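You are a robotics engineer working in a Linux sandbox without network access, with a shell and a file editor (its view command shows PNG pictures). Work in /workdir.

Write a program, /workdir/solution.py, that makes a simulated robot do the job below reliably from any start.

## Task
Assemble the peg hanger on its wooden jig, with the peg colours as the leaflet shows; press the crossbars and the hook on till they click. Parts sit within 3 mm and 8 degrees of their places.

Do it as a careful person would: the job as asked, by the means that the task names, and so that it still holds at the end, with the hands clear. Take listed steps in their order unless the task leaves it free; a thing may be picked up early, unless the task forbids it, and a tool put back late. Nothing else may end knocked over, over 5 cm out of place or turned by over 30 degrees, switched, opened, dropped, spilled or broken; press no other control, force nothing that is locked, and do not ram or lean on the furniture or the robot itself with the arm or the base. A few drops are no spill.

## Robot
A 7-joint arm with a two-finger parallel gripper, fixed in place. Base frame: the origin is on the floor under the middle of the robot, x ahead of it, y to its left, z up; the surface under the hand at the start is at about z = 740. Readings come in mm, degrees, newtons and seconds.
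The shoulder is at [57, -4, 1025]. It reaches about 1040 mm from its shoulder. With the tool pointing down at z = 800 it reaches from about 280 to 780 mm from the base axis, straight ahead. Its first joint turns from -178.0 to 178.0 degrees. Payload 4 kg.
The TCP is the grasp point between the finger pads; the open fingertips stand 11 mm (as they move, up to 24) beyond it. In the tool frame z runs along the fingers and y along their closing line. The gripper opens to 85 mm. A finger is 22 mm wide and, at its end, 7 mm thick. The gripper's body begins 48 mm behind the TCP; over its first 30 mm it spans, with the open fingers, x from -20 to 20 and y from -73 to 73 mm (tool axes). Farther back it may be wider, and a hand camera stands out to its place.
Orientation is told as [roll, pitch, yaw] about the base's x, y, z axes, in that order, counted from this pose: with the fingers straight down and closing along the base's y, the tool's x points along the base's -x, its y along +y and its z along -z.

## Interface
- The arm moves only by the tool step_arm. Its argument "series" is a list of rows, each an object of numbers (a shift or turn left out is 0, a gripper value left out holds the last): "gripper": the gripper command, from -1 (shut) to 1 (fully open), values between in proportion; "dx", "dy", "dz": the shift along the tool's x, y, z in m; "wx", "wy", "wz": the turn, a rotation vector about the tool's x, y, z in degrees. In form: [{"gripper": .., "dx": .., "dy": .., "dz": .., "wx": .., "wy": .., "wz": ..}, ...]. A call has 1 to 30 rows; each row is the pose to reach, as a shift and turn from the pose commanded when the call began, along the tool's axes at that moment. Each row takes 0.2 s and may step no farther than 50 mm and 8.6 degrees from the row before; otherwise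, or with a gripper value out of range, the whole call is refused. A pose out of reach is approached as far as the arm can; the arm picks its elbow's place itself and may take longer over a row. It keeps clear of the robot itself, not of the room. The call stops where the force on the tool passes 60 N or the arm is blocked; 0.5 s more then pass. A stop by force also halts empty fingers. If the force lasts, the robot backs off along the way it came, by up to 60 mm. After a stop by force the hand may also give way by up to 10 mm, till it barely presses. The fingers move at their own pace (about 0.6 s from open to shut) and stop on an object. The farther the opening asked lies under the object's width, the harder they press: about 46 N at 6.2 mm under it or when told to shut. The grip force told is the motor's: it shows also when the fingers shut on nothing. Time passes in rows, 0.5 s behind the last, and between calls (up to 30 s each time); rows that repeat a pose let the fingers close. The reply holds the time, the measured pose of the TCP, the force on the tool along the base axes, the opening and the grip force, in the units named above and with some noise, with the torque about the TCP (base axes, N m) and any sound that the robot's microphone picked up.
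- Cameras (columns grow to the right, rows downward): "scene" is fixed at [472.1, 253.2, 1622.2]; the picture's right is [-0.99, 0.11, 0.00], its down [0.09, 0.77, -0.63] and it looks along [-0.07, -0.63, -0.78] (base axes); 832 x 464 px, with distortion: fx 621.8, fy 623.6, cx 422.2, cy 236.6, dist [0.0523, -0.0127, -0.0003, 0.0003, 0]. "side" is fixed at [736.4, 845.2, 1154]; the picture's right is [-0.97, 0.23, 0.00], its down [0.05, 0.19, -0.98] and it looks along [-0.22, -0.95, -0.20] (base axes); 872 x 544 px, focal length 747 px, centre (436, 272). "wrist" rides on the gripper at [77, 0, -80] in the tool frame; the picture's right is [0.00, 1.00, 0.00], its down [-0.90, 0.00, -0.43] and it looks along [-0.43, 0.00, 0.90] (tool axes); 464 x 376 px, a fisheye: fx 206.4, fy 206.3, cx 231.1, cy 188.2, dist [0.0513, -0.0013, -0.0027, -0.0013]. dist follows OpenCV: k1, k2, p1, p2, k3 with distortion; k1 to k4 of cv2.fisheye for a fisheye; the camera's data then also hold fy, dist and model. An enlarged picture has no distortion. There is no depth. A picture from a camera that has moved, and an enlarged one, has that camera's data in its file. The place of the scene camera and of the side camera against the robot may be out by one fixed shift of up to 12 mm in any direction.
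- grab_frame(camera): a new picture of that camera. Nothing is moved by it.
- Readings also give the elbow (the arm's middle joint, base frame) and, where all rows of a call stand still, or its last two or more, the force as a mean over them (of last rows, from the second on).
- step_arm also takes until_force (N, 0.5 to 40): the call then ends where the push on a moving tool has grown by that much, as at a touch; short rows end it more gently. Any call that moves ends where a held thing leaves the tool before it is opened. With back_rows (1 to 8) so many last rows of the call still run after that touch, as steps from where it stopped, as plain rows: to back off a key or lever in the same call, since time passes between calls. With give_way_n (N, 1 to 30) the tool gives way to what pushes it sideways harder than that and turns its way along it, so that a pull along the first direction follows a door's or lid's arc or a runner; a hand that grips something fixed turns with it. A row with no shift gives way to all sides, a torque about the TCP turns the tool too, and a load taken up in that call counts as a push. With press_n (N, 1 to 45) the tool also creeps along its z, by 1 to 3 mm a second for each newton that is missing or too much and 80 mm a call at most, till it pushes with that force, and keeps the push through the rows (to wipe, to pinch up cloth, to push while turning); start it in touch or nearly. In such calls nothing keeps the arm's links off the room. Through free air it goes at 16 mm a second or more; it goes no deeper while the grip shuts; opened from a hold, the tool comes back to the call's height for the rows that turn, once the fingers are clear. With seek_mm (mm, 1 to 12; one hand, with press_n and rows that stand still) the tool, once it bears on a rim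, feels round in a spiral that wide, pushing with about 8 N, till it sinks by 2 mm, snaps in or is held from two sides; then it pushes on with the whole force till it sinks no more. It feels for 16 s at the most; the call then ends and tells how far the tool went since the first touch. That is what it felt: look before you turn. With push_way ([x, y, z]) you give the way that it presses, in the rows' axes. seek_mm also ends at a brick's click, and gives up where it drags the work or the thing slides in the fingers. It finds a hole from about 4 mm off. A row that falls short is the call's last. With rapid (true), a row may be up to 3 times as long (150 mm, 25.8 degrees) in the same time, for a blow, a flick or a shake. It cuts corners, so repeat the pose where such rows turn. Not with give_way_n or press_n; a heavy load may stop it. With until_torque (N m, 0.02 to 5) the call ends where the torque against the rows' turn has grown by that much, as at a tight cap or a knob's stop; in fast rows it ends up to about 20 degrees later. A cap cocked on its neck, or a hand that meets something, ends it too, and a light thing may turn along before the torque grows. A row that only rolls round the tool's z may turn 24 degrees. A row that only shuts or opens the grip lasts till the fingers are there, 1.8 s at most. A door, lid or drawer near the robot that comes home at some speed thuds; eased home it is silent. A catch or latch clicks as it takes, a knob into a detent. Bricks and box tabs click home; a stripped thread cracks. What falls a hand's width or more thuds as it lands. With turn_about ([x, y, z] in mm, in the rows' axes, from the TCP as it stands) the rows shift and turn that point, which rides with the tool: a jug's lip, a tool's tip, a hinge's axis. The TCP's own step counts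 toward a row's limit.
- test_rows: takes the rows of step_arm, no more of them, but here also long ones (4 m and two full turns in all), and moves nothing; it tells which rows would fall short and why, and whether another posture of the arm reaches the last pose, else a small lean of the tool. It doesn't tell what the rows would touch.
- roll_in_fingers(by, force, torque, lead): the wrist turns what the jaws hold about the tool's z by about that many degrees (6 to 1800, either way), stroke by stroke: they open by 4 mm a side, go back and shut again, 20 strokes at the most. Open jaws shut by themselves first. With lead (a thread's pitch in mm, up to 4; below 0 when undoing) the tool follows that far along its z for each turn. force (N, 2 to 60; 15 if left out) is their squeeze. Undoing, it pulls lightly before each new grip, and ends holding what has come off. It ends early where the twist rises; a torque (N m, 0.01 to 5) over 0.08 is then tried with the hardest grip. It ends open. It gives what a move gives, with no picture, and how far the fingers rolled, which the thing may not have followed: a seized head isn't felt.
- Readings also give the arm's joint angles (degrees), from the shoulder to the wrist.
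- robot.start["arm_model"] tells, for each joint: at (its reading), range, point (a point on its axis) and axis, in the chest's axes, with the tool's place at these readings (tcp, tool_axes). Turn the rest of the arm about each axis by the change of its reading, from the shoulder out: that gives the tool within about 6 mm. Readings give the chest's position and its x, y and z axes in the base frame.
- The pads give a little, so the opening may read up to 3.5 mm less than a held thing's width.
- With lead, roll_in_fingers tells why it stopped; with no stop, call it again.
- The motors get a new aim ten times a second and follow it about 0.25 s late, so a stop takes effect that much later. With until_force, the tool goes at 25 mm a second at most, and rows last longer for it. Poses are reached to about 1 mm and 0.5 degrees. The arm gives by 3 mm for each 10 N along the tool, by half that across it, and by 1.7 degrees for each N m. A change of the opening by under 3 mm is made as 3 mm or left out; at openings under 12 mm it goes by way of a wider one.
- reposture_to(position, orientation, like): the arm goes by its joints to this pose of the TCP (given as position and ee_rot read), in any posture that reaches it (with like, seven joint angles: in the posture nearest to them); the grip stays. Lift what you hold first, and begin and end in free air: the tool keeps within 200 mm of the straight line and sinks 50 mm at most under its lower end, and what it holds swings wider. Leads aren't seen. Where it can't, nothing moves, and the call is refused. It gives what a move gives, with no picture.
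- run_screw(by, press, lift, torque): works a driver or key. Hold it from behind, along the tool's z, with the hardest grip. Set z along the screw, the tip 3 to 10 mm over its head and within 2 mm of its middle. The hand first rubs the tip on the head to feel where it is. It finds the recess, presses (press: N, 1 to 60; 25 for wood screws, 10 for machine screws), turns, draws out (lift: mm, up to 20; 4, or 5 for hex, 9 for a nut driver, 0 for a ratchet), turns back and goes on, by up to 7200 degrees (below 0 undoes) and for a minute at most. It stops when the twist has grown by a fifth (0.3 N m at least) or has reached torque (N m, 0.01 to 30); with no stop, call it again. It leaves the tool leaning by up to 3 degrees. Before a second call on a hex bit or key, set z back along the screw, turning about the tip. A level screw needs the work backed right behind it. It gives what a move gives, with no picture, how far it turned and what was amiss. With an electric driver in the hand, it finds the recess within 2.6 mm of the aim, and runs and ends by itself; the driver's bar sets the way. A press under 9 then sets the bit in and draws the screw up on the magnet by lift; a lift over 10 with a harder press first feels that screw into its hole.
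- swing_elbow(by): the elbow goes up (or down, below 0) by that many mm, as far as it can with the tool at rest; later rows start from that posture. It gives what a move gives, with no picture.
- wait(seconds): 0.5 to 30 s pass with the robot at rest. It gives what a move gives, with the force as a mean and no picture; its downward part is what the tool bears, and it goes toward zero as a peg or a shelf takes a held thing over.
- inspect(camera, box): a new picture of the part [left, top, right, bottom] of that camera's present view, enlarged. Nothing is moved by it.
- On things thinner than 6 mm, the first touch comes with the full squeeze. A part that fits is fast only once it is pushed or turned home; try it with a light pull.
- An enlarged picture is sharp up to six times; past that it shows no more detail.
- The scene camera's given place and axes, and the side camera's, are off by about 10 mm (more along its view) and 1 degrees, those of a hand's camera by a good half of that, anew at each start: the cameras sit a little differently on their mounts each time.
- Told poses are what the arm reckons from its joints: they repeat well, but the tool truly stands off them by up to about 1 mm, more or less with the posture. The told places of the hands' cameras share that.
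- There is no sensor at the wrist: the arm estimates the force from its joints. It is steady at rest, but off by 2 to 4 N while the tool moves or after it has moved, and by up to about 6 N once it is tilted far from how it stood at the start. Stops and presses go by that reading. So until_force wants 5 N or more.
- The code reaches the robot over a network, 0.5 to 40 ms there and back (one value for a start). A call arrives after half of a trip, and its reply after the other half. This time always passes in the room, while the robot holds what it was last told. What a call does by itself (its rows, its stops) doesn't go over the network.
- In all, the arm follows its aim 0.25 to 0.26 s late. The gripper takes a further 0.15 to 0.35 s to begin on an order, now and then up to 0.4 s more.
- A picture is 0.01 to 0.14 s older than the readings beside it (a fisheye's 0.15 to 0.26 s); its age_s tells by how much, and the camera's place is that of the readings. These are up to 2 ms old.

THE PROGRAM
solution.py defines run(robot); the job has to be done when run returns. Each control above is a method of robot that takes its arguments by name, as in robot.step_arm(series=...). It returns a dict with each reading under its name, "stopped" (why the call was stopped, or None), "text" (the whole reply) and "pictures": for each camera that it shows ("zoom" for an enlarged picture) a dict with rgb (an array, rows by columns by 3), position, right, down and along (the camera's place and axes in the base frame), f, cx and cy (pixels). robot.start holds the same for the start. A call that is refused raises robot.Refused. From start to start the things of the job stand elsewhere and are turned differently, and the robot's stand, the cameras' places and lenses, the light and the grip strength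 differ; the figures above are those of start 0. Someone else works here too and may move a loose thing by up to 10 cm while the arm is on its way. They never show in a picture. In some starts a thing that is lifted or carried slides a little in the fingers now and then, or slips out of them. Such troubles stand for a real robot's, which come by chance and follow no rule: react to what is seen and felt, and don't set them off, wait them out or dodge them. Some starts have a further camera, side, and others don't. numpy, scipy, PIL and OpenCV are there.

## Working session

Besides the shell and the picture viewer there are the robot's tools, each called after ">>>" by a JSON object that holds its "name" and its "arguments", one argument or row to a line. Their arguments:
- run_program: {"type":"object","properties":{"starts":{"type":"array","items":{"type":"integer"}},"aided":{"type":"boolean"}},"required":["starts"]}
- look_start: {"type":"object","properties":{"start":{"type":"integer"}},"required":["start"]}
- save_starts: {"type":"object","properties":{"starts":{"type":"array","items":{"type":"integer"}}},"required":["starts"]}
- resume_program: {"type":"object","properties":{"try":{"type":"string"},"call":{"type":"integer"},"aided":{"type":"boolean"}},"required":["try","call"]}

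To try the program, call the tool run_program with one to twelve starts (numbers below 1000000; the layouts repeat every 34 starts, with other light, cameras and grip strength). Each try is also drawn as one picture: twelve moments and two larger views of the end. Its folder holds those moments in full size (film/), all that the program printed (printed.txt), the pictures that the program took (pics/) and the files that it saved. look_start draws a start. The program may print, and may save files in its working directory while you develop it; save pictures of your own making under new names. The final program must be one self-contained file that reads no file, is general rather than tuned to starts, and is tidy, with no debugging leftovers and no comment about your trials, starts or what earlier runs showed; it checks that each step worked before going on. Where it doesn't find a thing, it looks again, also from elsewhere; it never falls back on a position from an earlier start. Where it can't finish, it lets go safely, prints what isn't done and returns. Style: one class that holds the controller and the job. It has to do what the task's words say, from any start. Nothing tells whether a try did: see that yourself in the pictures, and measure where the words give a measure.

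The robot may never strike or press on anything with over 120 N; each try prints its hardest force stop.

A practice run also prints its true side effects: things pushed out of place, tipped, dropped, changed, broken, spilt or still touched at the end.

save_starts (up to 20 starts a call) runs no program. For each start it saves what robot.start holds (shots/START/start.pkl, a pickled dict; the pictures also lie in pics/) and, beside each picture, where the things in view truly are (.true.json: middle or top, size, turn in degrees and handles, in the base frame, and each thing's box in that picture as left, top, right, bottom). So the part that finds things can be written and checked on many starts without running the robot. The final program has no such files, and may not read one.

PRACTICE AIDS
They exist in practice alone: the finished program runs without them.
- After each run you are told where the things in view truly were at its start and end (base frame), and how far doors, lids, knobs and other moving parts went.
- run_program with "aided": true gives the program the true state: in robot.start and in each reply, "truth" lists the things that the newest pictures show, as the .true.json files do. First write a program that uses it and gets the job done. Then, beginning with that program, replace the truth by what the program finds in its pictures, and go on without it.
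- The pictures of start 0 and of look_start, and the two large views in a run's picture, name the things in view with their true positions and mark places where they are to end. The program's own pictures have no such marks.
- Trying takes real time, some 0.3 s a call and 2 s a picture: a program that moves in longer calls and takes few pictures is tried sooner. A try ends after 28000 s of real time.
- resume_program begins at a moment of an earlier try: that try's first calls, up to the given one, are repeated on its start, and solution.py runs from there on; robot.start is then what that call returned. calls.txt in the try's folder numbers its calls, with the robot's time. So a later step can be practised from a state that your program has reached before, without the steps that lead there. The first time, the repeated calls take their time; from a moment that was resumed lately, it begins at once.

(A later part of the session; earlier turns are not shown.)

```bash
cd /workdir; cat src/c_see.py src/d_survey.py
```

```text
    # ------------------------------------------------------------------------------ seeing

    def view_of(self, picture, on_hand=True):
        """A picture with its camera; a hand picture keeps the pose of the tool instead."""
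        camera = inv(self.origin) @ frame(picture["position"], picture["down"], picture["along"])
        view = SimpleNamespace(rgb=picture["rgb"] * self.balance, f=picture["f"], maps={},
                               centre=np.array([picture["cx"], picture["cy"]]), camera=camera,
                               tool=None, opening=self.opening)
        if on_hand:
            view.tool = camera @ inv(MOUNT)
            view.tool[:3, 3] = self.tool[:3, 3]
        return view

    def camera_of(self, view):
        return view.camera if view.tool is None else view.tool @ self.mount

    @staticmethod
    def pixels(view, seen):
        """Where points given in the camera's frame fall in the picture."""
        return seen[..., :2] / np.maximum(seen[..., 2:], 1) * view.f + view.centre

    @staticmethod
    def coloured(view, colour):
        if colour not in view.maps:
            view.maps[colour] = colour_map(view.rgb, colour)
        return view.maps[colour]

    def look(self, points, margin=8.0):
        """An enlarged hand picture that takes in these points and a margin round them."""
        lens = self.robot.start["pictures"]["wrist"]
        height, width = lens["rgb"].shape[:2]
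        points = (np.asarray(points)[:, None] + CORNERS * margin).reshape(-1, 3)
        seen = apply(inv(self.tool @ self.mount), points)
        off_axis = np.maximum(norm(seen[:, :2], axis=1), 1e-6)
        theta = np.minimum(np.arctan2(off_axis, seen[:, 2]), np.radians(50))
        spots = seen[:, :2] * (lens["f"] * theta * (1 + lens["dist"][0] * theta ** 2)
                               / off_axis)[:, None] + (lens["cx"], lens["cy"])
        middle, half = (spots.min(0) + spots.max(0)) / 2, np.maximum(np.ptp(spots, axis=0) / 2, 30)
        box = np.clip([*(middle - half), *(middle + half)], 0, [width, height] * 2)
        reply = self.robot.inspect(camera="wrist", box=[int(v) for v in box])
        return self.view_of(reply["pictures"]["zoom"])

    def outline(self, kind, m, view, screens):
        """Points on the thing's visible outline, their pixels and their outward directions."""
        camera = self.camera_of(view)
        to_camera = inv(camera) @ m
        pieces = []
        for solid in kind.solids:
            points, seen = solid.points, apply(to_camera, solid.points)
            if seen[:, 2].min() < 20:
                continue
            spots = self.pixels(view, seen)
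            order = cv2.convexHull(spots.astype(np.float32), returnPoints=False)[:, 0]
            sides = np.roll(spots[order], -1, 0) - spots[order]
            lengths = norm(sides, axis=1) + 1e-9
            outward = sides[:, ::-1] * (1, -1) / lengths[:, None]
            marks = np.arange(1.0, lengths.sum(), max(4.0, lengths.sum() / 400))
            side = np.searchsorted(np.cumsum(lengths), marks)
            if kind.top_edges_only:
                axis = abs(m[2, :3]).argmax()
                on_top = (points[order, axis] - solid.place[axis, 3]) * m[2, axis] > 0
                wanted = (on_top & np.roll(on_top, -1))[side]
                marks, side = marks[wanted], side[wanted]
            share = ((marks - np.cumsum(lengths)[side]) / lengths[side] + 1)[:, None]
            samples = points[order][side] * (1 - share) + points[np.roll(order, -1)][side] * share
            pieces.append((samples, outward[side], outward, (outward * spots[order]).sum(1)))
        if not pieces:
            return np.zeros((0, 3)), np.zeros((0, 2)), np.zeros((0, 2))
        points, normals = (np.vstack([piece[k] for piece in pieces]) for k in (0, 1))
        spots = self.pixels(view, apply(to_camera, points))
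        outer = np.all([((spots + 2 * normals) @ outward.T - offsets).max(1) > 0
                        for _, _, outward, offsets in pieces], axis=0)
        rims = apply(to_camera, kind.rims)
        near = (np.diff(norm(rims, axis=2))[:, 0] > 0.04) & (abs(m[2, 1]) < 0.7)
        ways = np.diff(self.pixels(view, rims[near]), axis=1)[:, 0]
        points = np.vstack([points[outer], kind.rims[near, 0]])
        normals = np.vstack([normals[outer], ways / norm(ways, axis=1, keepdims=True)])
        spots = self.pixels(view, apply(to_camera, points))
        keep = ((spots > 4) & (spots < np.array(view.rgb.shape[1::-1]) - 5)).all(1)
        if view.tool is not None:
            screens = np.vstack([screens, moved(view.tool, finger_boxes(view.opening))])
            _, y, z = apply(inv(view.tool) @ m, points).T  # Between the fingers it is too dark.
            keep &= (abs(y) > view.opening / 2 + 4) | (z > tip_reach(view.opening) - 10)
        screens = np.vstack([screens, moved(m, kind.boxes[len(kind.solids):])])
        eye, places = camera[:3, 3], apply(m, points)
        keep &= (1 - free_share(eye, places, screens)) * norm(places - eye, axis=1) < 2.5
        if kind is CROSSBAR:  # White doesn't show in front of the leaflet.
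            leaflet = grown(self.fixtures["leaflet"][:1], 6)
            keep &= free_share(eye, eye + 5 * (places - eye), leaflet) == 1
        return points[keep], spots[keep], normals[keep]

    def edges(self, view, colour, spots, normals, reach):
        """Looks across an outline for the edge where the colour ends; gives offset and success."""
        steps = np.arange(-reach - 4, reach + 4.1, 0.5, dtype=np.float32)
        across = spots[:, None] + normals[:, None] * steps[:, None]
        along = (normals[:, ::-1] * (1, -1))[:, None]

        def profile(image):
            return sum(cv2.remap(image, (across + k * along).astype(np.float32), None,
                                 cv2.INTER_LINEAR, borderMode=cv2.BORDER_REPLICATE)
                       for k in (-1.5, 0, 1.5)) / 3

        slope = 2 * norm(gaussian_filter1d(profile(view.rgb), 1.6, axis=1, order=1), axis=2)
        share = profile(self.coloured(view, colour))
        drop = share[:, 2:-14] - share[:, 14:-2]
        before, peak, after = slope[:, 7:-9], slope[:, 8:-8], slope[:, 9:-7]
        is_edge = (peak >= before) & (peak > after) & (peak > 3) & (drop > 0.15)
        merit = is_edge * np.sqrt(peak) * drop * (1 - 0.5 * abs(steps[8:-8]) / reach)
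        best = np.arange(len(spots)), merit.argmax(1)
        bend = np.minimum(before[best] - 2 * peak[best] + after[best], -1e-6)
        return steps[8:-8][best[1]] + (before[best] - after[best]) / (4 * bend), merit[best] > 0

    def fit(self, kind, guess, views, spread, screens, reach=5.0, axes=np.eye(4), calibrate=False):
        """Fits the thing's outline to the views; gives its pose and how well they bear it out.

        That support is the share of the outline that lies on edges, in the weakest direction.
        spread tells how far the guess may be off, in shifts and turns along the given axes.
        With calibrate, the camera's place on the hand is fitted too.
        """
        local, mount = inv(axes) @ guess, self.mount
        pivot = apply(local, kind.middle)
        spread = np.array([*spread, 0.3] + [6, 6, 6, 0.7, 0.7, 0.7] * calibrate, float)

        def place(x):
            if calibrate:
                self.mount = mount @ pose(x[7:10], x[10:])
            return axes @ nudged(local, x, pivot)

        def misses(x, found):
            m = place(x)
            return np.concatenate([
                ((self.pixels(view, apply(inv(self.camera_of(view)) @ m, points)) - targets)
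                 * normals).sum(1) + x[6] for view, points, targets, normals, _ in found])

        x, support = np.zeros(len(spread)), 0.0
        for span in np.geomspace(reach, 0.6, 3 + int(np.log2(reach))):
            m, found, total = place(x), [], 2 * np.eye(2)
            for view in views:
                points, spots, normals = self.outline(kind, m, view, screens)
                if len(points) < 8:
                    continue
                scale = view.f / np.median(apply(inv(self.camera_of(view)) @ m, points)[:, 2])
                offsets, good = self.edges(view, kind.colour, spots, normals,
                                           int(max(3, span * scale)))
                targets = spots + normals * offsets[:, None]
                found.append((view, points[good], targets[good], normals[good],
                              np.full(good.sum(), max(scale, 2.5))))
                total += normals.T @ normals
            if sum(len(entry[1]) for entry in found) < 15:
                return place(np.zeros(len(spread))), 0.0
            scales = np.concatenate([entry[4] for entry in found])
            for width in (span / 2, span / 4, span / 4):
                miss = misses(x, found)
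                slopes = np.column_stack([(misses(x + 0.01 * step, found) - miss) / 0.01
                                          for step in np.eye(len(x))])
                weights = 1 / (1 + (miss / scales / width) ** 2) / (0.4 * scales) ** 2
                x -= np.linalg.solve((slopes.T * weights) @ slopes + np.diag(spread ** -2),
                                     (slopes.T * weights) @ miss + x / spread ** 2)
            borne = np.vstack([entry[3] for entry in found])[abs(misses(x, found)) < 0.5 * scales]
            support = np.linalg.eigvals(inv(total) @ (borne.T @ borne + 1.3 * np.eye(2))).real.min()
        return place(x), support

    def screen(self, views, screens, decoys=NO_BOXES):
        """Notes for each pixel the height below which the screens hide what lies there.

        Pixels that show a decoy, which has the colour that is sought, tell nothing at all.
        """
        for view in views:
            camera, size = self.camera_of(view), view.rgb.shape[1::-1]
            columns, rows = np.meshgrid(*(np.linspace(1, n - 2, n // 3) for n in size))
            rays = np.dstack([(np.dstack([columns, rows]) - view.centre) / view.f, rows * 0 + 1])
            eye, ends = camera[:3, 3], apply(camera, 3000 * rays.reshape(-1, 3))
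            hand = NO_BOXES if view.tool is None else moved(view.tool, self.body(view.opening))
            shares = free_share(eye, ends, grown(np.vstack([screens, hand]), 1.5))
            heights = np.where(shares < 1, eye[2] + shares * (ends[:, 2] - eye[2]), -100)
            heights[free_share(eye, ends, grown(decoys, 1.5)) < 1] = 1000
            view.floor = cv2.resize(np.float32(heights.reshape(rows.shape)), size,
                                    interpolation=cv2.INTER_NEAREST)

    def evidence(self, views, colour, area):
        """For each cell of an area, the share of the views reaching it that show that colour."""
        votes, voters = np.zeros((2, *area.size[::-1]), np.float32)
        for view in views:
            lens = np.array([[view.f, 0, view.centre[0]], [0, view.f, view.centre[1]], [0, 0, 1]])
            cells = lens @ (inv(self.camera_of(view)) @ area.origin)[:3] * (*area.step, 1)
            for level in range(area.size[2]):
                clear = np.float32(view.floor < area.origin[2, 3] + level * area.step[2] + 4)
                plane = np.column_stack([cells[:, :2], cells[:, 3] + level * cells[:, 2]])
                for layer, total in ((self.coloured(view, colour) * clear, votes), (clear, voters)):
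                    total[level] += cv2.warpPerspective(
                        layer, plane, tuple(area.size[:2]),
                        flags=cv2.INTER_LINEAR | cv2.WARP_INVERSE_MAP)
        return votes / np.maximum(voters, min(len(views), 1.6))

    @staticmethod
    def best_match(kind, volume, area, turns):
        """The pose at which the thing's colour pattern fits the evidence best, and its score.

        turns lists orientations, each with a handicap; lying on the table earns a small bonus.
        """
        cells = np.argwhere(volume > 0.55)[:, ::-1]
        cells = cells[::max(1, len(cells) // 30000)]
        limit = np.array(area.size) - 1

        def sample(spots):
            inside = np.clip(spots, 0, limit)
            return volume[inside[..., 2], inside[..., 1], inside[..., 0]]

        best = -1.0, None
        for turn, handicap in turns:
            on, off = (np.rint(apply(turn, points - kind.on[0]) / area.step).astype(int)
                       for points in (kind.on, kind.off))
            left = cells[sample(cells + on[1]) > 0.3]
            left = left[sample(left + on[-1]) > 0.2]
            if not len(left):
                continue
            scores = (sample(left[:, None] + on).mean(1) - 0.7 * sample(left[:, None] + off).mean(1)
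                      - handicap)
            foot = left[:, 2] * area.step[2] + apply(turn, kind.points - kind.on[0])[:, 2].min()
            scores -= 0.06 * (foot > 9) + 0.03 * np.maximum(-foot - 4, 0)
            k = scores.argmax()
            if scores[k] > best[0]:
                best = scores[k], area.origin @ pose(left[k] * area.step) @ turn @ pose(-kind.on[0])
        return best

    @staticmethod
    def turns_of(kind, leans=(0,)):
        """The orientations in which to search for a thing; its other rests look much the same."""
        long_axis = np.eye(3)[np.ptp(kind.points, axis=0).argmax()]
        turns = []
        for rest in kind.rests[:3 if kind.small else 1]:
            hinge = unit(np.cross(apply(rest, long_axis), Z))
            for lean in leans if hinge.any() else (0,):
                turns += [(pose(turn=Z * yaw) @ pose(turn=hinge * lean) @ rest, 0.08 * (lean != 0))
                          for yaw in range(0, 360, 5)]
        return turns

    # ------------------------------------------------------------------------------ surveying

    def look_from(self, eye, heading, lean, points=None):
        """Takes the camera to a place and looks at the points, or else at all that lies below."""
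        for less in range(0, 30, 5):
            tool = pose(turn=Z * heading) @ TOOL_DOWN @ pose(turn=Y * (lean - less))
            tool[:3, 3] = eye - apply(tool, MOUNT[:3, 3])
            if self.posture(tool).bend > 28 and self.posture(tool).twist < 100:
                break
        tool, walls = self.drawn_in(tool), self.fixtures.get("walls", NO_BOXES)
        while gap(moved(tool, self.body(85)), walls) < 20:
            tool = pose(10 * unit((Y * 100 - tool[:3, 3]) * (1, 1, 0))) @ tool
        self.travel(tool, None if self.held else 85)
        if points is None:
            points = (self.tool @ MOUNT)[:3, 3] * (1, 1, 0) + grid((-190, 190), (-190, 190), [0])
        return self.look(points)

    def move_frame(self, m):
        self.origin, self.tool, self.aim = self.origin @ m, inv(m) @ self.tool, inv(m) @ self.aim

    def spot_jig(self, view, area):
        """Moves the frame to the jig if the view shows it."""
        view.rgb = view.rgb * white_balance(view.rgb)
        self.screen([view], NO_BOXES)
        volume = self.evidence([view], "wood", area)
        score, m = self.best_match(JIG, volume, area, self.turns_of(JIG))
        if score < 0.45:
            return False
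        m[2, 3] = 0
        if (apply(inv(self.origin), self.shoulder) - m[:3, 3]) @ m[:3, 1] < 0:
            m = m @ pose(turn=Z * 180)
        self.move_frame(m)
        return True

    def measure_jig(self):
        """Looks at the jig from close by and calibrates the hand camera on it."""
        self.fixtures["leaflet"] = boxes([block(300, (-20, 0), (0, 320))], pose(Y * -70, X * 30))
        if self.awkward() or not self.reaches(self.tool):
            self.straighten(HOME)
        view = self.look_from((0, 60, 380), 90, 15, grid((-200, 200), (-140, 140), [0]))
        self.balance = self.balance * white_balance(view.rgb)
        if not self.spot_jig(view, space((-250, -200, 8), (250, 200, 8), (2.5, 2.5, 5))):
            return False
        self.fixtures["jig"] = JIG_BOXES
        views = [self.look_from(*stance, JIG.points) for stance in (
            ((180, 10, 320), 90, 15), ((0, 10, 310), 90, 15), ((-180, 10, 320), 90, 15),
            ((-15, 20, 240), 0, 25), ((-95, 20, 225), 0, -12), ((0, -30, 235), 90, 0),
            ((95, 20, 225), 180, -12), ((15, 20, 240), 180, 25))]
        results = []
        for nearer in (0, 18, -18):  # The camera's place is least sure along its view.
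            self.mount = MOUNT @ pose(Z * nearer)
            m, support = self.fit(JIG, np.eye(4), views, ROUGH, NO_BOXES, 30, calibrate=True)
            results.append((support, m, self.mount))
        support, m, self.mount = max(results, key=lambda result: result[0])
        self.move_frame(m)
        return support > 0.6

    def find_jig(self):
        """Finds the jig in the scene camera's picture, or else by looking round with the hand."""
        around = space((-300, -950, 8), (950, 950, 8), (5, 5, 5))
        for bearing in (None, -45, 0, 45, -90, 90):
            self.move_frame(inv(self.origin) @ pose(Z * TABLE_HEIGHT))
            self.fixtures, self.things, self.rack, self.mount = {}, [], None, MOUNT
            if bearing is None:
                view = self.view_of(self.robot.start["pictures"]["scene"], on_hand=False)
            else:
                tool = pose(turn=Z * bearing) @ LOOKOUT
                self.straighten(tool)
                view = self.look(apply(tool, grid((-300, 100), (-350, 350), [350])))
            if self.spot_jig(view, around) and self.measure_jig():
                return
        raise Trouble("the jig is not to be seen")

    def overview(self, shift=(0, 0, 0)):
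        """Pictures that together show the whole table."""
        return [self.look_from(np.add(eye, shift), 90, 25) for eye in (
            (330, 60, 330), (380, -130, 330), (200, -70, 330), (130, 70, 330), (-40, -70, 330),
            (-110, 70, 330), (-200, -120, 330), (-310, -140, 330), (-300, 60, 330))]

    def find_table(self, views):
        """Measures the table top; walls stand along its far side and its right end."""
        area = space((-520, -400, 0), (640, 260, 0), (4, 4, 4))
        top = self.evidence(views, "brown", area)[0] > 0.5
        columns, rows = (np.flatnonzero(top.mean(axis) > 0.16) for axis in (0, 1))
        if min(len(columns), len(rows)) < 60:
            raise Trouble("the table cannot be made out")
        self.table = apply(area.origin, [(4 * columns[k], 4 * rows[k], 0) for k in (0, -1)])[:, :2]
        x, y = self.table[0]
        self.fixtures["walls"] = boxes([block((x - 100, x), 1500, (0, 900)),
                                        block(1500, (y - 100, y), (0, 900))])

    def find_leaflet(self, views):
        area = space((-420, -260, 4), (420, -40, 4), (3, 3, 4))
        turns = [(pose(turn=Z * yaw) @ LEAFLET.rests[0], 0) for yaw in range(-20, 21)]
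        score, m = self.best_match(LEAFLET, self.evidence(views, "white", area), area, turns)
        if score < 0.4:
            raise Trouble("the leaflet is not to be seen")
        m[2, 3] = 0
        self.leaflet = self.fit(LEAFLET, m, views, (10, 6, 0.01, 1, 0.01, 2), JIG_BOXES, 12)[0]
        stand = self.leaflet @ pose(turn=X * -30)
        self.fixtures["leaflet"] = np.vstack([
            boxes([block(212, (-30, 1), (0, 308))], self.leaflet),
            boxes([block(212, (-190, -30), (0, 40)), block(212, (-190, -90), (0, 150))], stand)])

    def read_leaflet(self):
        """The peg colours of the leaflet's view from above, by crossbar and by hole."""
        places = list(itertools.product(BAR_PLACES, PEG_PLACES))
        marks = apply(self.leaflet, [PANEL_MIDDLE + PANEL_SCALE * np.array([x, 0, -y])
                                     for x, y in places])
        for shift in ((0, 0, 0), (60, 20, 20), (-60, 20, 20)):
            view = self.look_from(marks.mean(0) + (0, 90, 200) + shift, 90, 35, marks)
            maps = [cv2.blur(self.coloured(view, colour), (5, 5)) for colour in PEGS]
            to_camera, readings = inv(self.camera_of(view)), []
            for offset in grid(range(-12, 13), [0], range(-8, 9)):
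                spots = self.pixels(view, apply(to_camera, marks + self.leaflet[:3, :3] @ offset))
                columns, rows = np.clip(spots, 0, np.array(maps[0].shape[::-1]) - 1).astype(int).T
                readings.append(np.array([image[rows, columns] for image in maps]))
            reading = max(readings, key=lambda shares: shares.max(0).sum())
            if reading.max(0).min() > 0.3 and (np.bincount(reading.argmax(0)) == 4).all():
                return dict(zip(places, (list(PEGS.values())[k] for k in reading.argmax(0))))
        raise Trouble("the leaflet cannot be read")

    def find_rack(self, views):
        area = space((*self.table[0], 70), (*self.table[1], 70))
        self.screen(views, self.fixtures["leaflet"])
        volume = self.evidence(views, "pegs", area)
        turns = [(pose(turn=Z * yaw), 0) for yaw in range(-90, 90, 2)]
        score, m = self.best_match(RACK, volume, area, turns)
        if score < 0.5:
            raise Trouble("the rack is not to be seen")
        self.rack = self.fit(RACK, m, views, RESTING, JIG_BOXES)[0]
        self.fixtures["rack"] = moved(self.rack, RACK_BOXES)

    def missing(self, kind):
        parts = [part for thing in self.things for part in (thing, *thing.kind.riders)]
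        return PARTS[kind.name][1] - sum(part.kind.name == kind.name for part in parts)

    def forget(self, thing):
        self.things = [other for other in self.things if other is not thing]

    def floor_under(self, point):
        plates = [(JIG_BOXES[6], 8), (self.fixtures["rack"][0], 6)]
        return max([0] + [height for box, height in plates
                          if (abs(box[2:4] @ (point - box[0])) < box[1, :2]).all()])

    def identify(self, kind, guess, views):
        """Measures a thing from a rough pose; gives it with the support that the views lend it."""
        screens = self.obstacles()
        m, support = max((self.fit(kind, guess @ variant, views, LOOSE, screens)
                          for variant in kind.variants), key=lambda result: result[1])
        flat = rested(kind, m, self.floor_under(apply(m, kind.middle)))
        if norm(apply(flat, kind.on) - apply(m, kind.on), axis=1).max() < 5:
            flat, flat_support = self.fit(kind, flat, views, RESTING, screens, 3)
            if flat_support > 0.7 * support:
                return new_thing(kind, flat, RESTING), support
        return new_thing(kind, m, LOOSE), support

    def close_ups(self, point):
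        """Enlarged pictures of a place from three sides; what is held stays over the table."""
        eyes = point * (1, 1, 0) + [(-90, -30, 310), (90, -30, 310), (0, 130, 290)]
        eyes[:, 1] = np.clip(eyes[:, 1], -130, self.table[1, 1] - 200 if self.held else 220)
        return [self.look_from(eye, 90, 25, point + CORNERS * 60) for eye in eyes]

    def search(self, kind, views, wary=True):
        """Adds the missing things of a kind; where the views leave doubt, it looks closer.

        A wary search shuns the leaflet and known things of the same colour; the next one looks
        on top of them.
        """
        area = space((*self.table[0], 3), (*self.table[1] + (170, 50), 111 if wary else 171))
        leaflet, colour = self.fixtures["leaflet"][:1], kind.colour
        scenery = [leaflet if wary else NO_BOXES]
        if kind is CROSSBAR:
            colour = colour if wary else "grey"
            floor = boxes([block(1500, (self.table[1, 1], 1500), (-20, -10))])
            scenery = [leaflet, floor, self.fixtures["walls"]]
        doubted, ruled_out = [], NO_BOXES
        for _ in range(self.missing(kind) + 8):
            if not self.missing(kind):
                return
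            alike = [moved(thing.pose, thing.kind.boxes) for thing in self.things
                     if thing is not self.held
                     and (thing.kind.colour == kind.colour or thing.kind.riders)]
            self.screen(views, self.obstacles(), np.vstack(scenery + alike * wary))
            volume = self.evidence(views, colour, area)
            volume *= np.pad(plan_view(ruled_out, area)[1:-1, 1:-1] == 0, 1)
            for leans in ((0,), LEANS):
                score, m = self.best_match(kind, volume, area, self.turns_of(kind, leans))
                if score > 0.75:
                    break
            if score < 0.3:
                break
            thing, support = self.identify(kind, m, views)
            own, point = boxes(kind.solids, thing.pose), middle_of(thing)
            found = (support > 0.4 and abs(gap(own, np.vstack([self.obstacles(), TABLE]))) < 9
                     and all(gap(own, other) > -4 for other in alike))
            unsure = (thing.spread is LOOSE or kind.drop) if found else wary and score > 0.6
            if unsure and len(doubted) < 4 and all(norm(point - p) > 50 for p in doubted):
                doubted.append(point)
                views = views + self.close_ups(point)
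            elif found:
                self.things.append(thing)
            else:
                ruled_out = np.vstack([ruled_out, grown(own, 5)])
        if wary and not kind.drop:
            self.search(kind, views, wary=False)

    def find_parts(self, views):
        """Finds all parts that are neither on the hanger nor in the hand."""
        self.things = [thing for thing in self.things
                       if thing.seated or thing is self.held or thing is self.hanger]
        for socket in SOCKETS:
            m = self.rack @ pose(socket)
            support, peg = max(((self.fit(peg, m, views, STANDING, self.obstacles(), 2)[1], peg)
                                for peg in PEGS.values()), key=lambda result: result[0])
            if support > 0.4 and self.missing(peg):
                self.things.append(new_thing(peg, m, RESTING))
        for kind, _ in PARTS.values():
            self.search(kind, views)

    def survey(self):
        """Looks over the whole table, from other places too if something is not found."""
        for shift in ((0, 0, 0), (45, 35, -30), (-50, -30, -15)):
            views = self.overview(shift)
            self.screen(views, NO_BOXES)
            try:
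                if self.rack is None:
                    self.find_table(views)
                self.find_leaflet(views)
                if self.rack is None:
                    self.find_rack(views)
            except Trouble as trouble:
                print(trouble)
                continue
            self.find_parts(views)
            if not any(self.missing(kind) for kind, _ in PARTS.values()):
                return
        if self.rack is None:
            raise Trouble("the workplace cannot be made out")
```

```bash
cd /workdir; cat src/e_plan.py; sed -n 1,200p src/f_handle.py
```

```text
    # ------------------------------------------------------------------------------ planning

    def strain(self, tool, opening, obstacles, own):
        """What speaks against bringing the hand to a pose; infinite where it cannot be done."""
        way = [tool, backed(tool, HOVER), raised(tool, 45)]
        if slant(tool[:3, 2], -Z) > 61 or not all(self.reaches(m) for m in way):
            return np.inf
        fingers = finger_boxes(opening)
        hand = np.vstack([fingers, grown(HAND_BOXES, 4)])
        if lowest(moved(tool, hand)) < 0.2 or gap(moved(tool, fingers), own, 1) < 0.5:
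            return np.inf
        rooms = []
        for m in way + [backed(tool, d) for d in (4, 15, 35)] + [raised(tool, 20)]:
            rooms.append(gap(moved(m, hand), obstacles, 5))
            if rooms[-1] < 0.2:
                return np.inf
        arm, to_wall = self.posture(tool), backed(tool, HAND_LENGTH)[0, 3] - self.table[0, 0]
        elbow_toward_wall = arm.twist * max(0, 240 - to_wall)
        return (5 * (5 - min(rooms[1:])) + 0.3 * max(0, arm.span - 695) + 0.01 * elbow_toward_wall
                + 0.2 * max(0, abs(arm.roll) - 125) + 0.5 * max(0, 40 - arm.bend))

    def grips(self, thing, m, twists):
        """The grips that can be had on the thing at m, the best first."""
        kind, obstacles, grips = thing.kind, self.obstacles(thing), []
        own = moved(m, kind.boxes)
        roof = obstacles[corners(obstacles)[..., 2].min(1) > corners(own)[..., 2].max()]
        misses = [tool for place, tool in self.failed_grips if distance(place, m) < 6]

        def lifts_off(rows):
            way_up = np.vstack([moved(pose(Z * height), rows) for height in range(8, 100, 8)])
            return gap(way_up, roof, 2) > 1.3

        if not lifts_off(own) or (len(misses) > 1 and kind.small and apply(m, kind.middle)[2] < 20):
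            return []
        for site, side, tilt, (skew, lean) in itertools.product(kind.sites, (1, -1), TILTS, twists):
            slope = abs(m[2, :3] @ site.across)
            if slope > (0.35 if twists is SQUARE else 0.72) or abs(tilt) > site.most_tilt \
                    or (abs(lean) > 4 and site.width not in range(12, 17)) \
                    or (skew and not (kind.drop or (kind is HOOK and site.width != 16))):
                continue
            grip = SimpleNamespace(site=site, side=side, tilt=tilt, skew=skew, lean=lean)
            grip.opening = min(85, site.opening + 0.4 * abs(skew) - 3 * (twists is TWISTED))
            tool = gripping(kind, m, grip)
            grip.cost = (site.cost + 0.5 * abs(tilt) + abs(skew) + 2 * abs(lean) + 50 * slope
                         + self.strain(tool, grip.opening, obstacles, own))
            if grip.cost == np.inf:
                continue
            grip.hold, fingers = held_by(tool, m, site), moved(tool, finger_boxes(site.width))
            if gap(fingers, obstacles) > -1 \
                    and lifts_off(np.vstack([fingers, moved(tool @ grip.hold, kind.boxes)])):
                grip.cost += 20 * sum(distance(tool, miss) + norm(turn_of(inv(tool) @ miss)) < 20
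                                      for miss in misses)
                grips.append(grip)
        return cheapest_first(grips)

    def plans(self, thing, grips, targets):
        """For each target that can be had, the best of the grips to take the thing there."""
        obstacles = self.obstacles(thing)
        plans = []
        for target, handicap in targets:
            best = SimpleNamespace(cost=np.inf)
            for grip in grips:
                if grip.cost + handicap >= best.cost:
                    break
                cost = grip.cost + handicap + self.strain(
                    target @ inv(grip.hold), grip.site.width + RELEASE, obstacles, NO_BOXES)
                if cost < best.cost:
                    best = SimpleNamespace(**{**vars(grip), "cost": cost, "target": target})
            plans += [best] * bool(best.cost < np.inf)
        return cheapest_first(plans)

    def stopovers(self, thing, rest, ignored=()):
        """Poses in free places of the table, each with a handicap for the lack of room."""
        kind = thing.kind
        obstacles = np.vstack([self.obstacles(thing, *ignored), grown(HANGER, 10), self.kept_free])
        low, high = self.table[0] + 40, self.table[1] - 40
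        spots = []
        for x, y in itertools.product(*(np.arange(b, a, -20) for a, b in zip(low, high))):
            room = gap(boxes([block(1, 1, (0, 150))], pose((x, y, 0))), obstacles, 110)
            span = self.posture(pose((x, y, 60)) @ TOOL_DOWN).span
            risk = (110 - room) + max(0, span - 580) + 2 * max(0, *(60 - high + (x, y)))
            spots.append((0.2 * risk, x, y))
        chosen, targets = [], []
        for handicap, x, y in sorted(spots):
            if len(targets) > 36 or any(np.hypot(x - a, y - b) < 70 for a, b in chosen):
                continue
            for yaw in range(0, 360, 30):
                m = pose((x, y, 0), Z * yaw) @ rest @ pose(-kind.middle)
                m = raised(m, rest[2, 3] - apply(m, kind.points)[:, 2].min())
                points = apply(m, kind.points)[:, :2]
                if (points > low - 30).all() and (points < high + 30).all() \
                        and gap(moved(m, kind.boxes), obstacles) > 14:
                    targets.append((m, handicap))
                    chosen.append((x, y))
        return targets

    def direct(self, thing, m, seats):
        """The ways to take the thing from m straight to a seat, without tipping it far."""
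        grips = [grip for grip in self.grips(thing, m, SQUARE)
                 if thing.kind is not HOOK or grip.site.at[2] < RING[2] - RING_RADIUS]
        return [plan for plan in self.plans(thing, grips, seats)
                if slant(plan.target[:3, 2], m[:3, 2]) < (60 if thing.kind.riders else 30)]

    def detour(self, thing, grips, seats, rests):
        """A move to a free place from which the thing can go on to a seat, if any are given."""
        for number, rest in enumerate(rests):
            for plan in self.plans(thing, grips, self.stopovers(thing, rest))[:8]:
                if not seats or self.direct(thing, plan.target, seats):
                    return plan
                onward = self.grips(thing, plan.target, SQUARE)
                if number and self.detour(thing, onward, seats, rests[:1]):
                    return plan
        return None

    def strokes(self, thing):
        """Level strokes that would shove the thing toward open table, the best first.

        Each is the first and the last place of the tip, and where the thing is likely to end.
        """
        own, obstacles = moved(thing.pose, thing.kind.boxes), self.obstacles(thing)
        middle, floor = middle_of(thing), self.floor_under(middle_of(thing))
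        area = space((*middle[:2] - 250, floor + 3), (*middle[:2] + 250, floor + 3), (2, 2, 2))
        heights = corners(obstacles)[..., 2]
        walls = obstacles[(heights.max(1) > floor + 2) & (heights.min(1) < floor + 16)]
        walls = walls[[gap(moved(pose(Z * -6), own), box[None]) > -2 for box in walls]]
        table = boxes([block(*np.transpose(self.table + [[20], [-20]]), 1)])
        room = distance_transform_edt(plan_view(table, area) > plan_view(obstacles, area))
        way_out = distance_transform_edt(room < 14)

        points = np.argwhere(plan_view(own, area))[::3] @ (1j, 1)
        hits = self.random.choice(points, STROKES)
        ways = np.exp(1j * np.radians(15 * self.random.integers(24, size=STROKES)))
        starts = hits - ways * self.random.uniform(5, 14, STROKES)
        ends = hits + ways * self.random.uniform(1, 6, STROKES) ** 2
        shifts, turns = shoved(points, plan_view(walls, area), starts, ends, 3 if self.held else 5)
        places = points.mean() + shifts
        merits = (looked_up(way_out, points.mean()) - looked_up(way_out, places)
                  + 0.2 * abs(shifts) + 0.03 * np.minimum(abs(turns), 60))
        cells = np.column_stack([starts, ends, places])
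        strokes = apply(area.origin, 2 * np.dstack([cells.real, cells.imag, 0 * cells.real]))
        return [strokes[k] for k in np.argsort(-merits) if merits[k] > 1.5]

    def best_stroke(self, thing):
        """The tool's poses for the best stroke that the held peg or the shut fingers can make."""
        tip = self.grip[:3, 3] if self.held else Z * tip_reach(0)
        body = grown(self.body(self.opening if self.held else 0), 1.5)
        fixed, everything = self.obstacles(thing), self.obstacles()

        def free(poses, obstacles):
            return all(gap(moved(m, body), obstacles, 1) > 0 and self.reaches(m) for m in poses)

        turns = [pose(turn=Z * yaw) @ TOOL_DOWN @ pose(turn=lean * axis) @ pose(-tip)
                 for lean in (0, 12, -12, 24, -24, 36, -36, 46, -46)
                 for axis in (X, Y)[:1 + (0 < abs(lean) < 30)] for yaw in (90, 0, 180)]
        dips = [-lowest(moved(m, body)) for m in turns]
        turns = [raised(m, max(0, dip - 2.8)) for m, dip in zip(turns, dips) if dip < 8]
        for first, last, place in self.strokes(thing):
            for turn in turns:
                start, end = pose(first) @ turn, pose(last) @ turn
                if free([end], fixed) and free([start], everything) \
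                        and free(self.line(start, end, 5), fixed) \
                        and free(self.line(start, backed(start, REACH_IN), 10), everything):
                    return start, end, place
        return None

    # ------------------------------------------------------------------------------ handling

    def measure(self, thing, spread, reach=5.0, view=None, guess=None):
        """The thing's pose as seen from where the hand is now."""
        guess = thing.pose if guess is None else guess
        view = view or self.look(apply(guess, thing.kind.points))
        screens = np.vstack([self.obstacles(thing), moved(self.tool, self.body(self.opening))])
        m, support = self.fit(thing.kind, guess, [view], spread, screens, reach)
        if support < 0.4:
            raise Trouble(f"the {thing.kind.name} is not where it should be")
        return m

    def check_hold(self):
        name = self.held.kind.name
        if self.opening < 1.8:
            self.held = None
            raise Trouble(f"the {name} is not in the fingers")
        if not -5.5 < self.opening - self.held_width < 3:
            raise Trouble(f"the {name} is askew in the fingers")

    def measure_grip(self, spread=IN_FINGERS, also=np.zeros((0, 3))):
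        """Looks how the held thing sits in the fingers now; the view also takes in other points."""
        self.check_hold()
        kind, expected = self.held.kind, self.tool @ self.grip
        shown = kind.solids[0] if kind is HOOK else kind
        view = self.look(np.vstack([apply(expected, shown.points), also]), 12)
        view.opening -= 2
        axes = frame(self.tool[:3, 3], self.tool[:3, 1], -Z)
        m, support = self.fit(kind, expected, [view], spread, NO_BOXES, 4, axes)
        if kind is HOOK:  # Too little of it shows to tell which way it may have slid.
            support = 1.4 * support * (distance(m, expected) < 2.5)
        elif support < 0.6:
            pads = apply(self.tool, Z * 20)
            slides = [pose(shift) @ spun(pads, axes[:3, 1] * turn) @ expected
                      for shift in (0 * Z, -8 * Z, 10 * axes[:3, 0], -10 * axes[:3, 0])
                      for turn in (0, -8, 8, -18, 18, -32, 32)]
            fits = [self.fit(kind, slid, [view], SLID, NO_BOXES, 6, axes) for slid in slides]
            best = max(fits, key=lambda result: result[1] - 0.015 * norm(
                apply(result[0] @ inv(expected), pads) - pads))
            if best[1] > support + 0.2:
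                m, support = best
        if support < 0.35:
            raise Trouble(f"the {kind.name} cannot be made out in the fingers")
        self.grip = inv(self.tool) @ m
        return view

    def pick(self, thing, plan):
        """Grips and lifts a thing; where the fingers come near its floor, they feel for it."""
        kind, site, tool = thing.kind, plan.site, gripping(thing.kind, thing.pose, plan)
        self.failed_grips.append((thing.pose, tool))
        self.travel(backed(tool, HOVER), plan.opening)
        thing.pose = self.measure(thing, thing.spread)
        tool = gripping(kind, thing.pose, plan)
        floors = np.vstack([self.obstacles(thing), TABLE])
        doubt = 1.2 if thing.spread is RESTING else 6
        touches = gap(moved(backed(tool, -doubt), finger_boxes(site.width + 1)), floors, 1) < 0
        self.settle(backed(tool, HOVER - 10), 1.2)
        met = self.feel((backed(tool, 10), 5), (backed(tool, -(doubt + 3) * touches), 2))
        short = (inv(self.tool) @ tool)[2, 3]
        if short > 2.5:
            raise Trouble(f"the fingers met something near the {kind.name}")
        if met or touches:
            lift = short + 0.5 + tip_reach(site.width) - tip_reach(plan.opening)
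            self.settle(backed(tool, lift * met), 1.0)
        self.set_fingers(0)
        if not max(site.width - 5.5, 3) < self.opening < site.width + 3:
            self.set_fingers(max(plan.opening, self.opening + RELEASE))
            raise Trouble(f"the fingers have missed the {kind.name}")
        self.held, self.held_width = thing, self.opening
        self.grip = held_by(self.tool, thing.pose, site)
        self.move(self.line(self.aim, raised(self.aim, 40), 10))
        self.check_hold()
        self.failed_grips.pop()

    def let_go(self):
        """Opens the fingers a little and backs away from the held thing."""
        self.held.pose, self.held = self.tool @ self.grip, None
        self.set_fingers(max(self.opening, self.held_width) + RELEASE)
        near, far = backed(self.tool, 12), backed(self.tool, HOVER)
        self.move(self.line(self.aim, near, 6) + self.line(near, far, 20))

    def touch_down(self, target):
        """Takes the held thing to a place and lowers it till it rests on the table."""
        overhang = max(0, -lowest(moved(target, self.held.kind.boxes)))
        tool = target @ inv(self.grip)
        self.travel(raised(tool, 40 + overhang))
        self.check_hold()
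        self.feel((raised(tool, 5), 4), (raised(tool, -4), 1.5))
        self.drive(self.line(self.aim, raised(self.tool, -0.3), 20) * 2)

    def set_down(self, target):
        thing = self.held
        self.touch_down(target)
        self.let_go()
        thing.pose, thing.spread = rested(thing.kind, thing.pose, 0), RESTING

    def press(self, most):
        """Pushes down harder and harder till a click is heard or that force is reached."""
        for _ in range(14):
            if self.clicked or self.push - self.idle_push > most:
                break
            if self.drive([raised(self.aim, -1.5)] + [raised(self.aim, -3)] * 2):
                break
        self.drive(self.line(self.aim, raised(self.tool, -1.5), 8))

    def press_home(self, kind, seat):
        """Pushes a thing down into its seat with the fingertips, hard if it has to click."""
        tools = [backed(frame(apply(seat, Z * kind.shoulder), way, -Z), tip_reach(kind.straddle))
                 for way in (Y, -Y)]
        tool = min(tools, key=lambda m: abs(self.posture(m).roll))
        self.travel(backed(tool, HOVER), kind.straddle)
        self.settle(backed(tool, HOVER - 5), 1.2)
        self.feel((backed(tool, 15 + kind.drop), 5), (backed(tool, -3 if kind.clicks else 1), 2))
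        self.press(48 if kind.clicks else 0)
        self.move(self.line(self.aim, backed(tool, HOVER), 20))

    def gauge(self, seat):
        """Touches the crossbar with the held peg, over a post, to learn how low its tip hangs.

        Gives a view of the tip and of the crossbar's end.
        """
        side = np.sign(seat[1, 3])
        spot = raised(pose(Y * (side * POST - seat[1, 3])) @ seat, PEG_SHANK)
        self.travel(raised(spot, 16) @ inv(self.grip))
        self.measure_grip()
        self.settle(raised(spot, 9) @ inv(self.grip))
        if not self.feel((raised(spot, -12) @ inv(self.grip), 1.5)):
            raise Trouble("the peg does not touch the crossbar")
        peg = self.tool @ self.grip
        ray = peg[:3, 3] - (self.tool @ self.mount)[:3, 3]
        self.grip = inv(self.tool) @ pose(ray * (spot[2, 3] - peg[2, 3]) / ray[2]) @ peg
        self.move(self.line(self.aim, raised(spot, 5) @ inv(self.grip), 8))
        return self.measure_grip(GAUGED, [spot[:3, 3] + Y * side * (BAR_REACH - POST)])

    def aim_at(self, step, seat):
        """Measures the held thing and what it is to go on; gives how far that has shifted."""
        base, view = step.on.thing, None
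        if step.kind.drop:
            view = self.gauge(seat)
        else:
            self.travel(raised(seat, step.kind.entry + 16) @ inv(self.grip))
            self.measure_grip()
        return self.measure(base, IN_JIG, 3, view) @ inv(base.pose)

    def lies_level(self, bar, m):
        view = self.look(apply(m, bar.kind.points))
        screens = np.vstack([self.obstacles(bar), moved(self.tool, self.body(self.opening))])
        m, support = self.fit(bar.kind, m, [view], (0.4, 0.4, 1, 3, 0.1, 0.3), screens, 3)
        return support > 0.4 and slant(m[:3, 2]) < 1.6

    def seek(self):
        """Feels round on a rim for the opening; tells whether the held thing has sunk in."""
        rim = self.tool[2, 3]
        self.drive([self.aim] * 2, press_n=9, seek_mm=3)
        return self.tool[2, 3] < rim - 2

    def insert(self, step, seat):
        """Brings the held thing into its seat, aiming anew each time that it meets a rim.

        A push on the rim of an outer hole would tip the hanger over long before it is felt,
        so there the crossbar is looked at as soon as the peg's tip is in.
        """
        kind, base = step.kind, step.on.thing

        def tool(height):
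            return raised(target, height) @ inv(self.grip)

        def enters():
            if abs(seat[1, 3]) > POST:
                return all(not self.feel((tool(kind.entry - depth), 1.2))
                           and self.lies_level(base, shift @ base.pose) for depth in (1.4, 3.6))
            return not self.feel((tool(kind.entry - 4), 1.2)) or (kind.clicks and self.seek())

        for miss in ((0, 0), (0, 0), (1, 0), (-1, 0), (0, 1), (0, -1)):
            shift = self.aim_at(step, seat)
            target = pose((*miss, 0)) @ shift @ seat
            self.settle(tool(kind.entry + 4), 1.0)
            self.clicked = False
            if enters():
                target[:2, 3] = (self.tool @ self.grip)[:2, 3] if kind.clicks else target[:2, 3]
                height = min(kind.drop + 5, (self.tool @ self.grip)[2, 3] - target[2, 3])
                self.feel((tool(height), 3), (tool(kind.drop or -2.5), 1.5))
                if self.clicked or (self.tool @ self.grip)[2, 3] - target[2, 3] < kind.drop + 4.5:
                    return target
            self.move(self.line(self.aim, tool(kind.entry + 16), 3))
        raise Trouble(f"the {kind.name} does not go into its seat")

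    def shove(self, thing, start, end, place):
        """Makes a stroke against a thing, comes back the same way and finds the thing again."""
        self.travel(backed(start, REACH_IN), None if self.held else 0)
        self.settle(backed(start, REACH_IN - 10), 1.2)
        if not self.feel((start, 4)):
            self.feel((end, 3))
            self.move(self.line(self.aim, start, 8))
        self.move(self.line(self.aim, backed(start, REACH_IN), 10))
        self.forget(thing)
        self.search(thing.kind, self.close_ups(place))
        if self.missing(thing.kind):
            raise Trouble(f"the {thing.kind.name} is out of sight")
```

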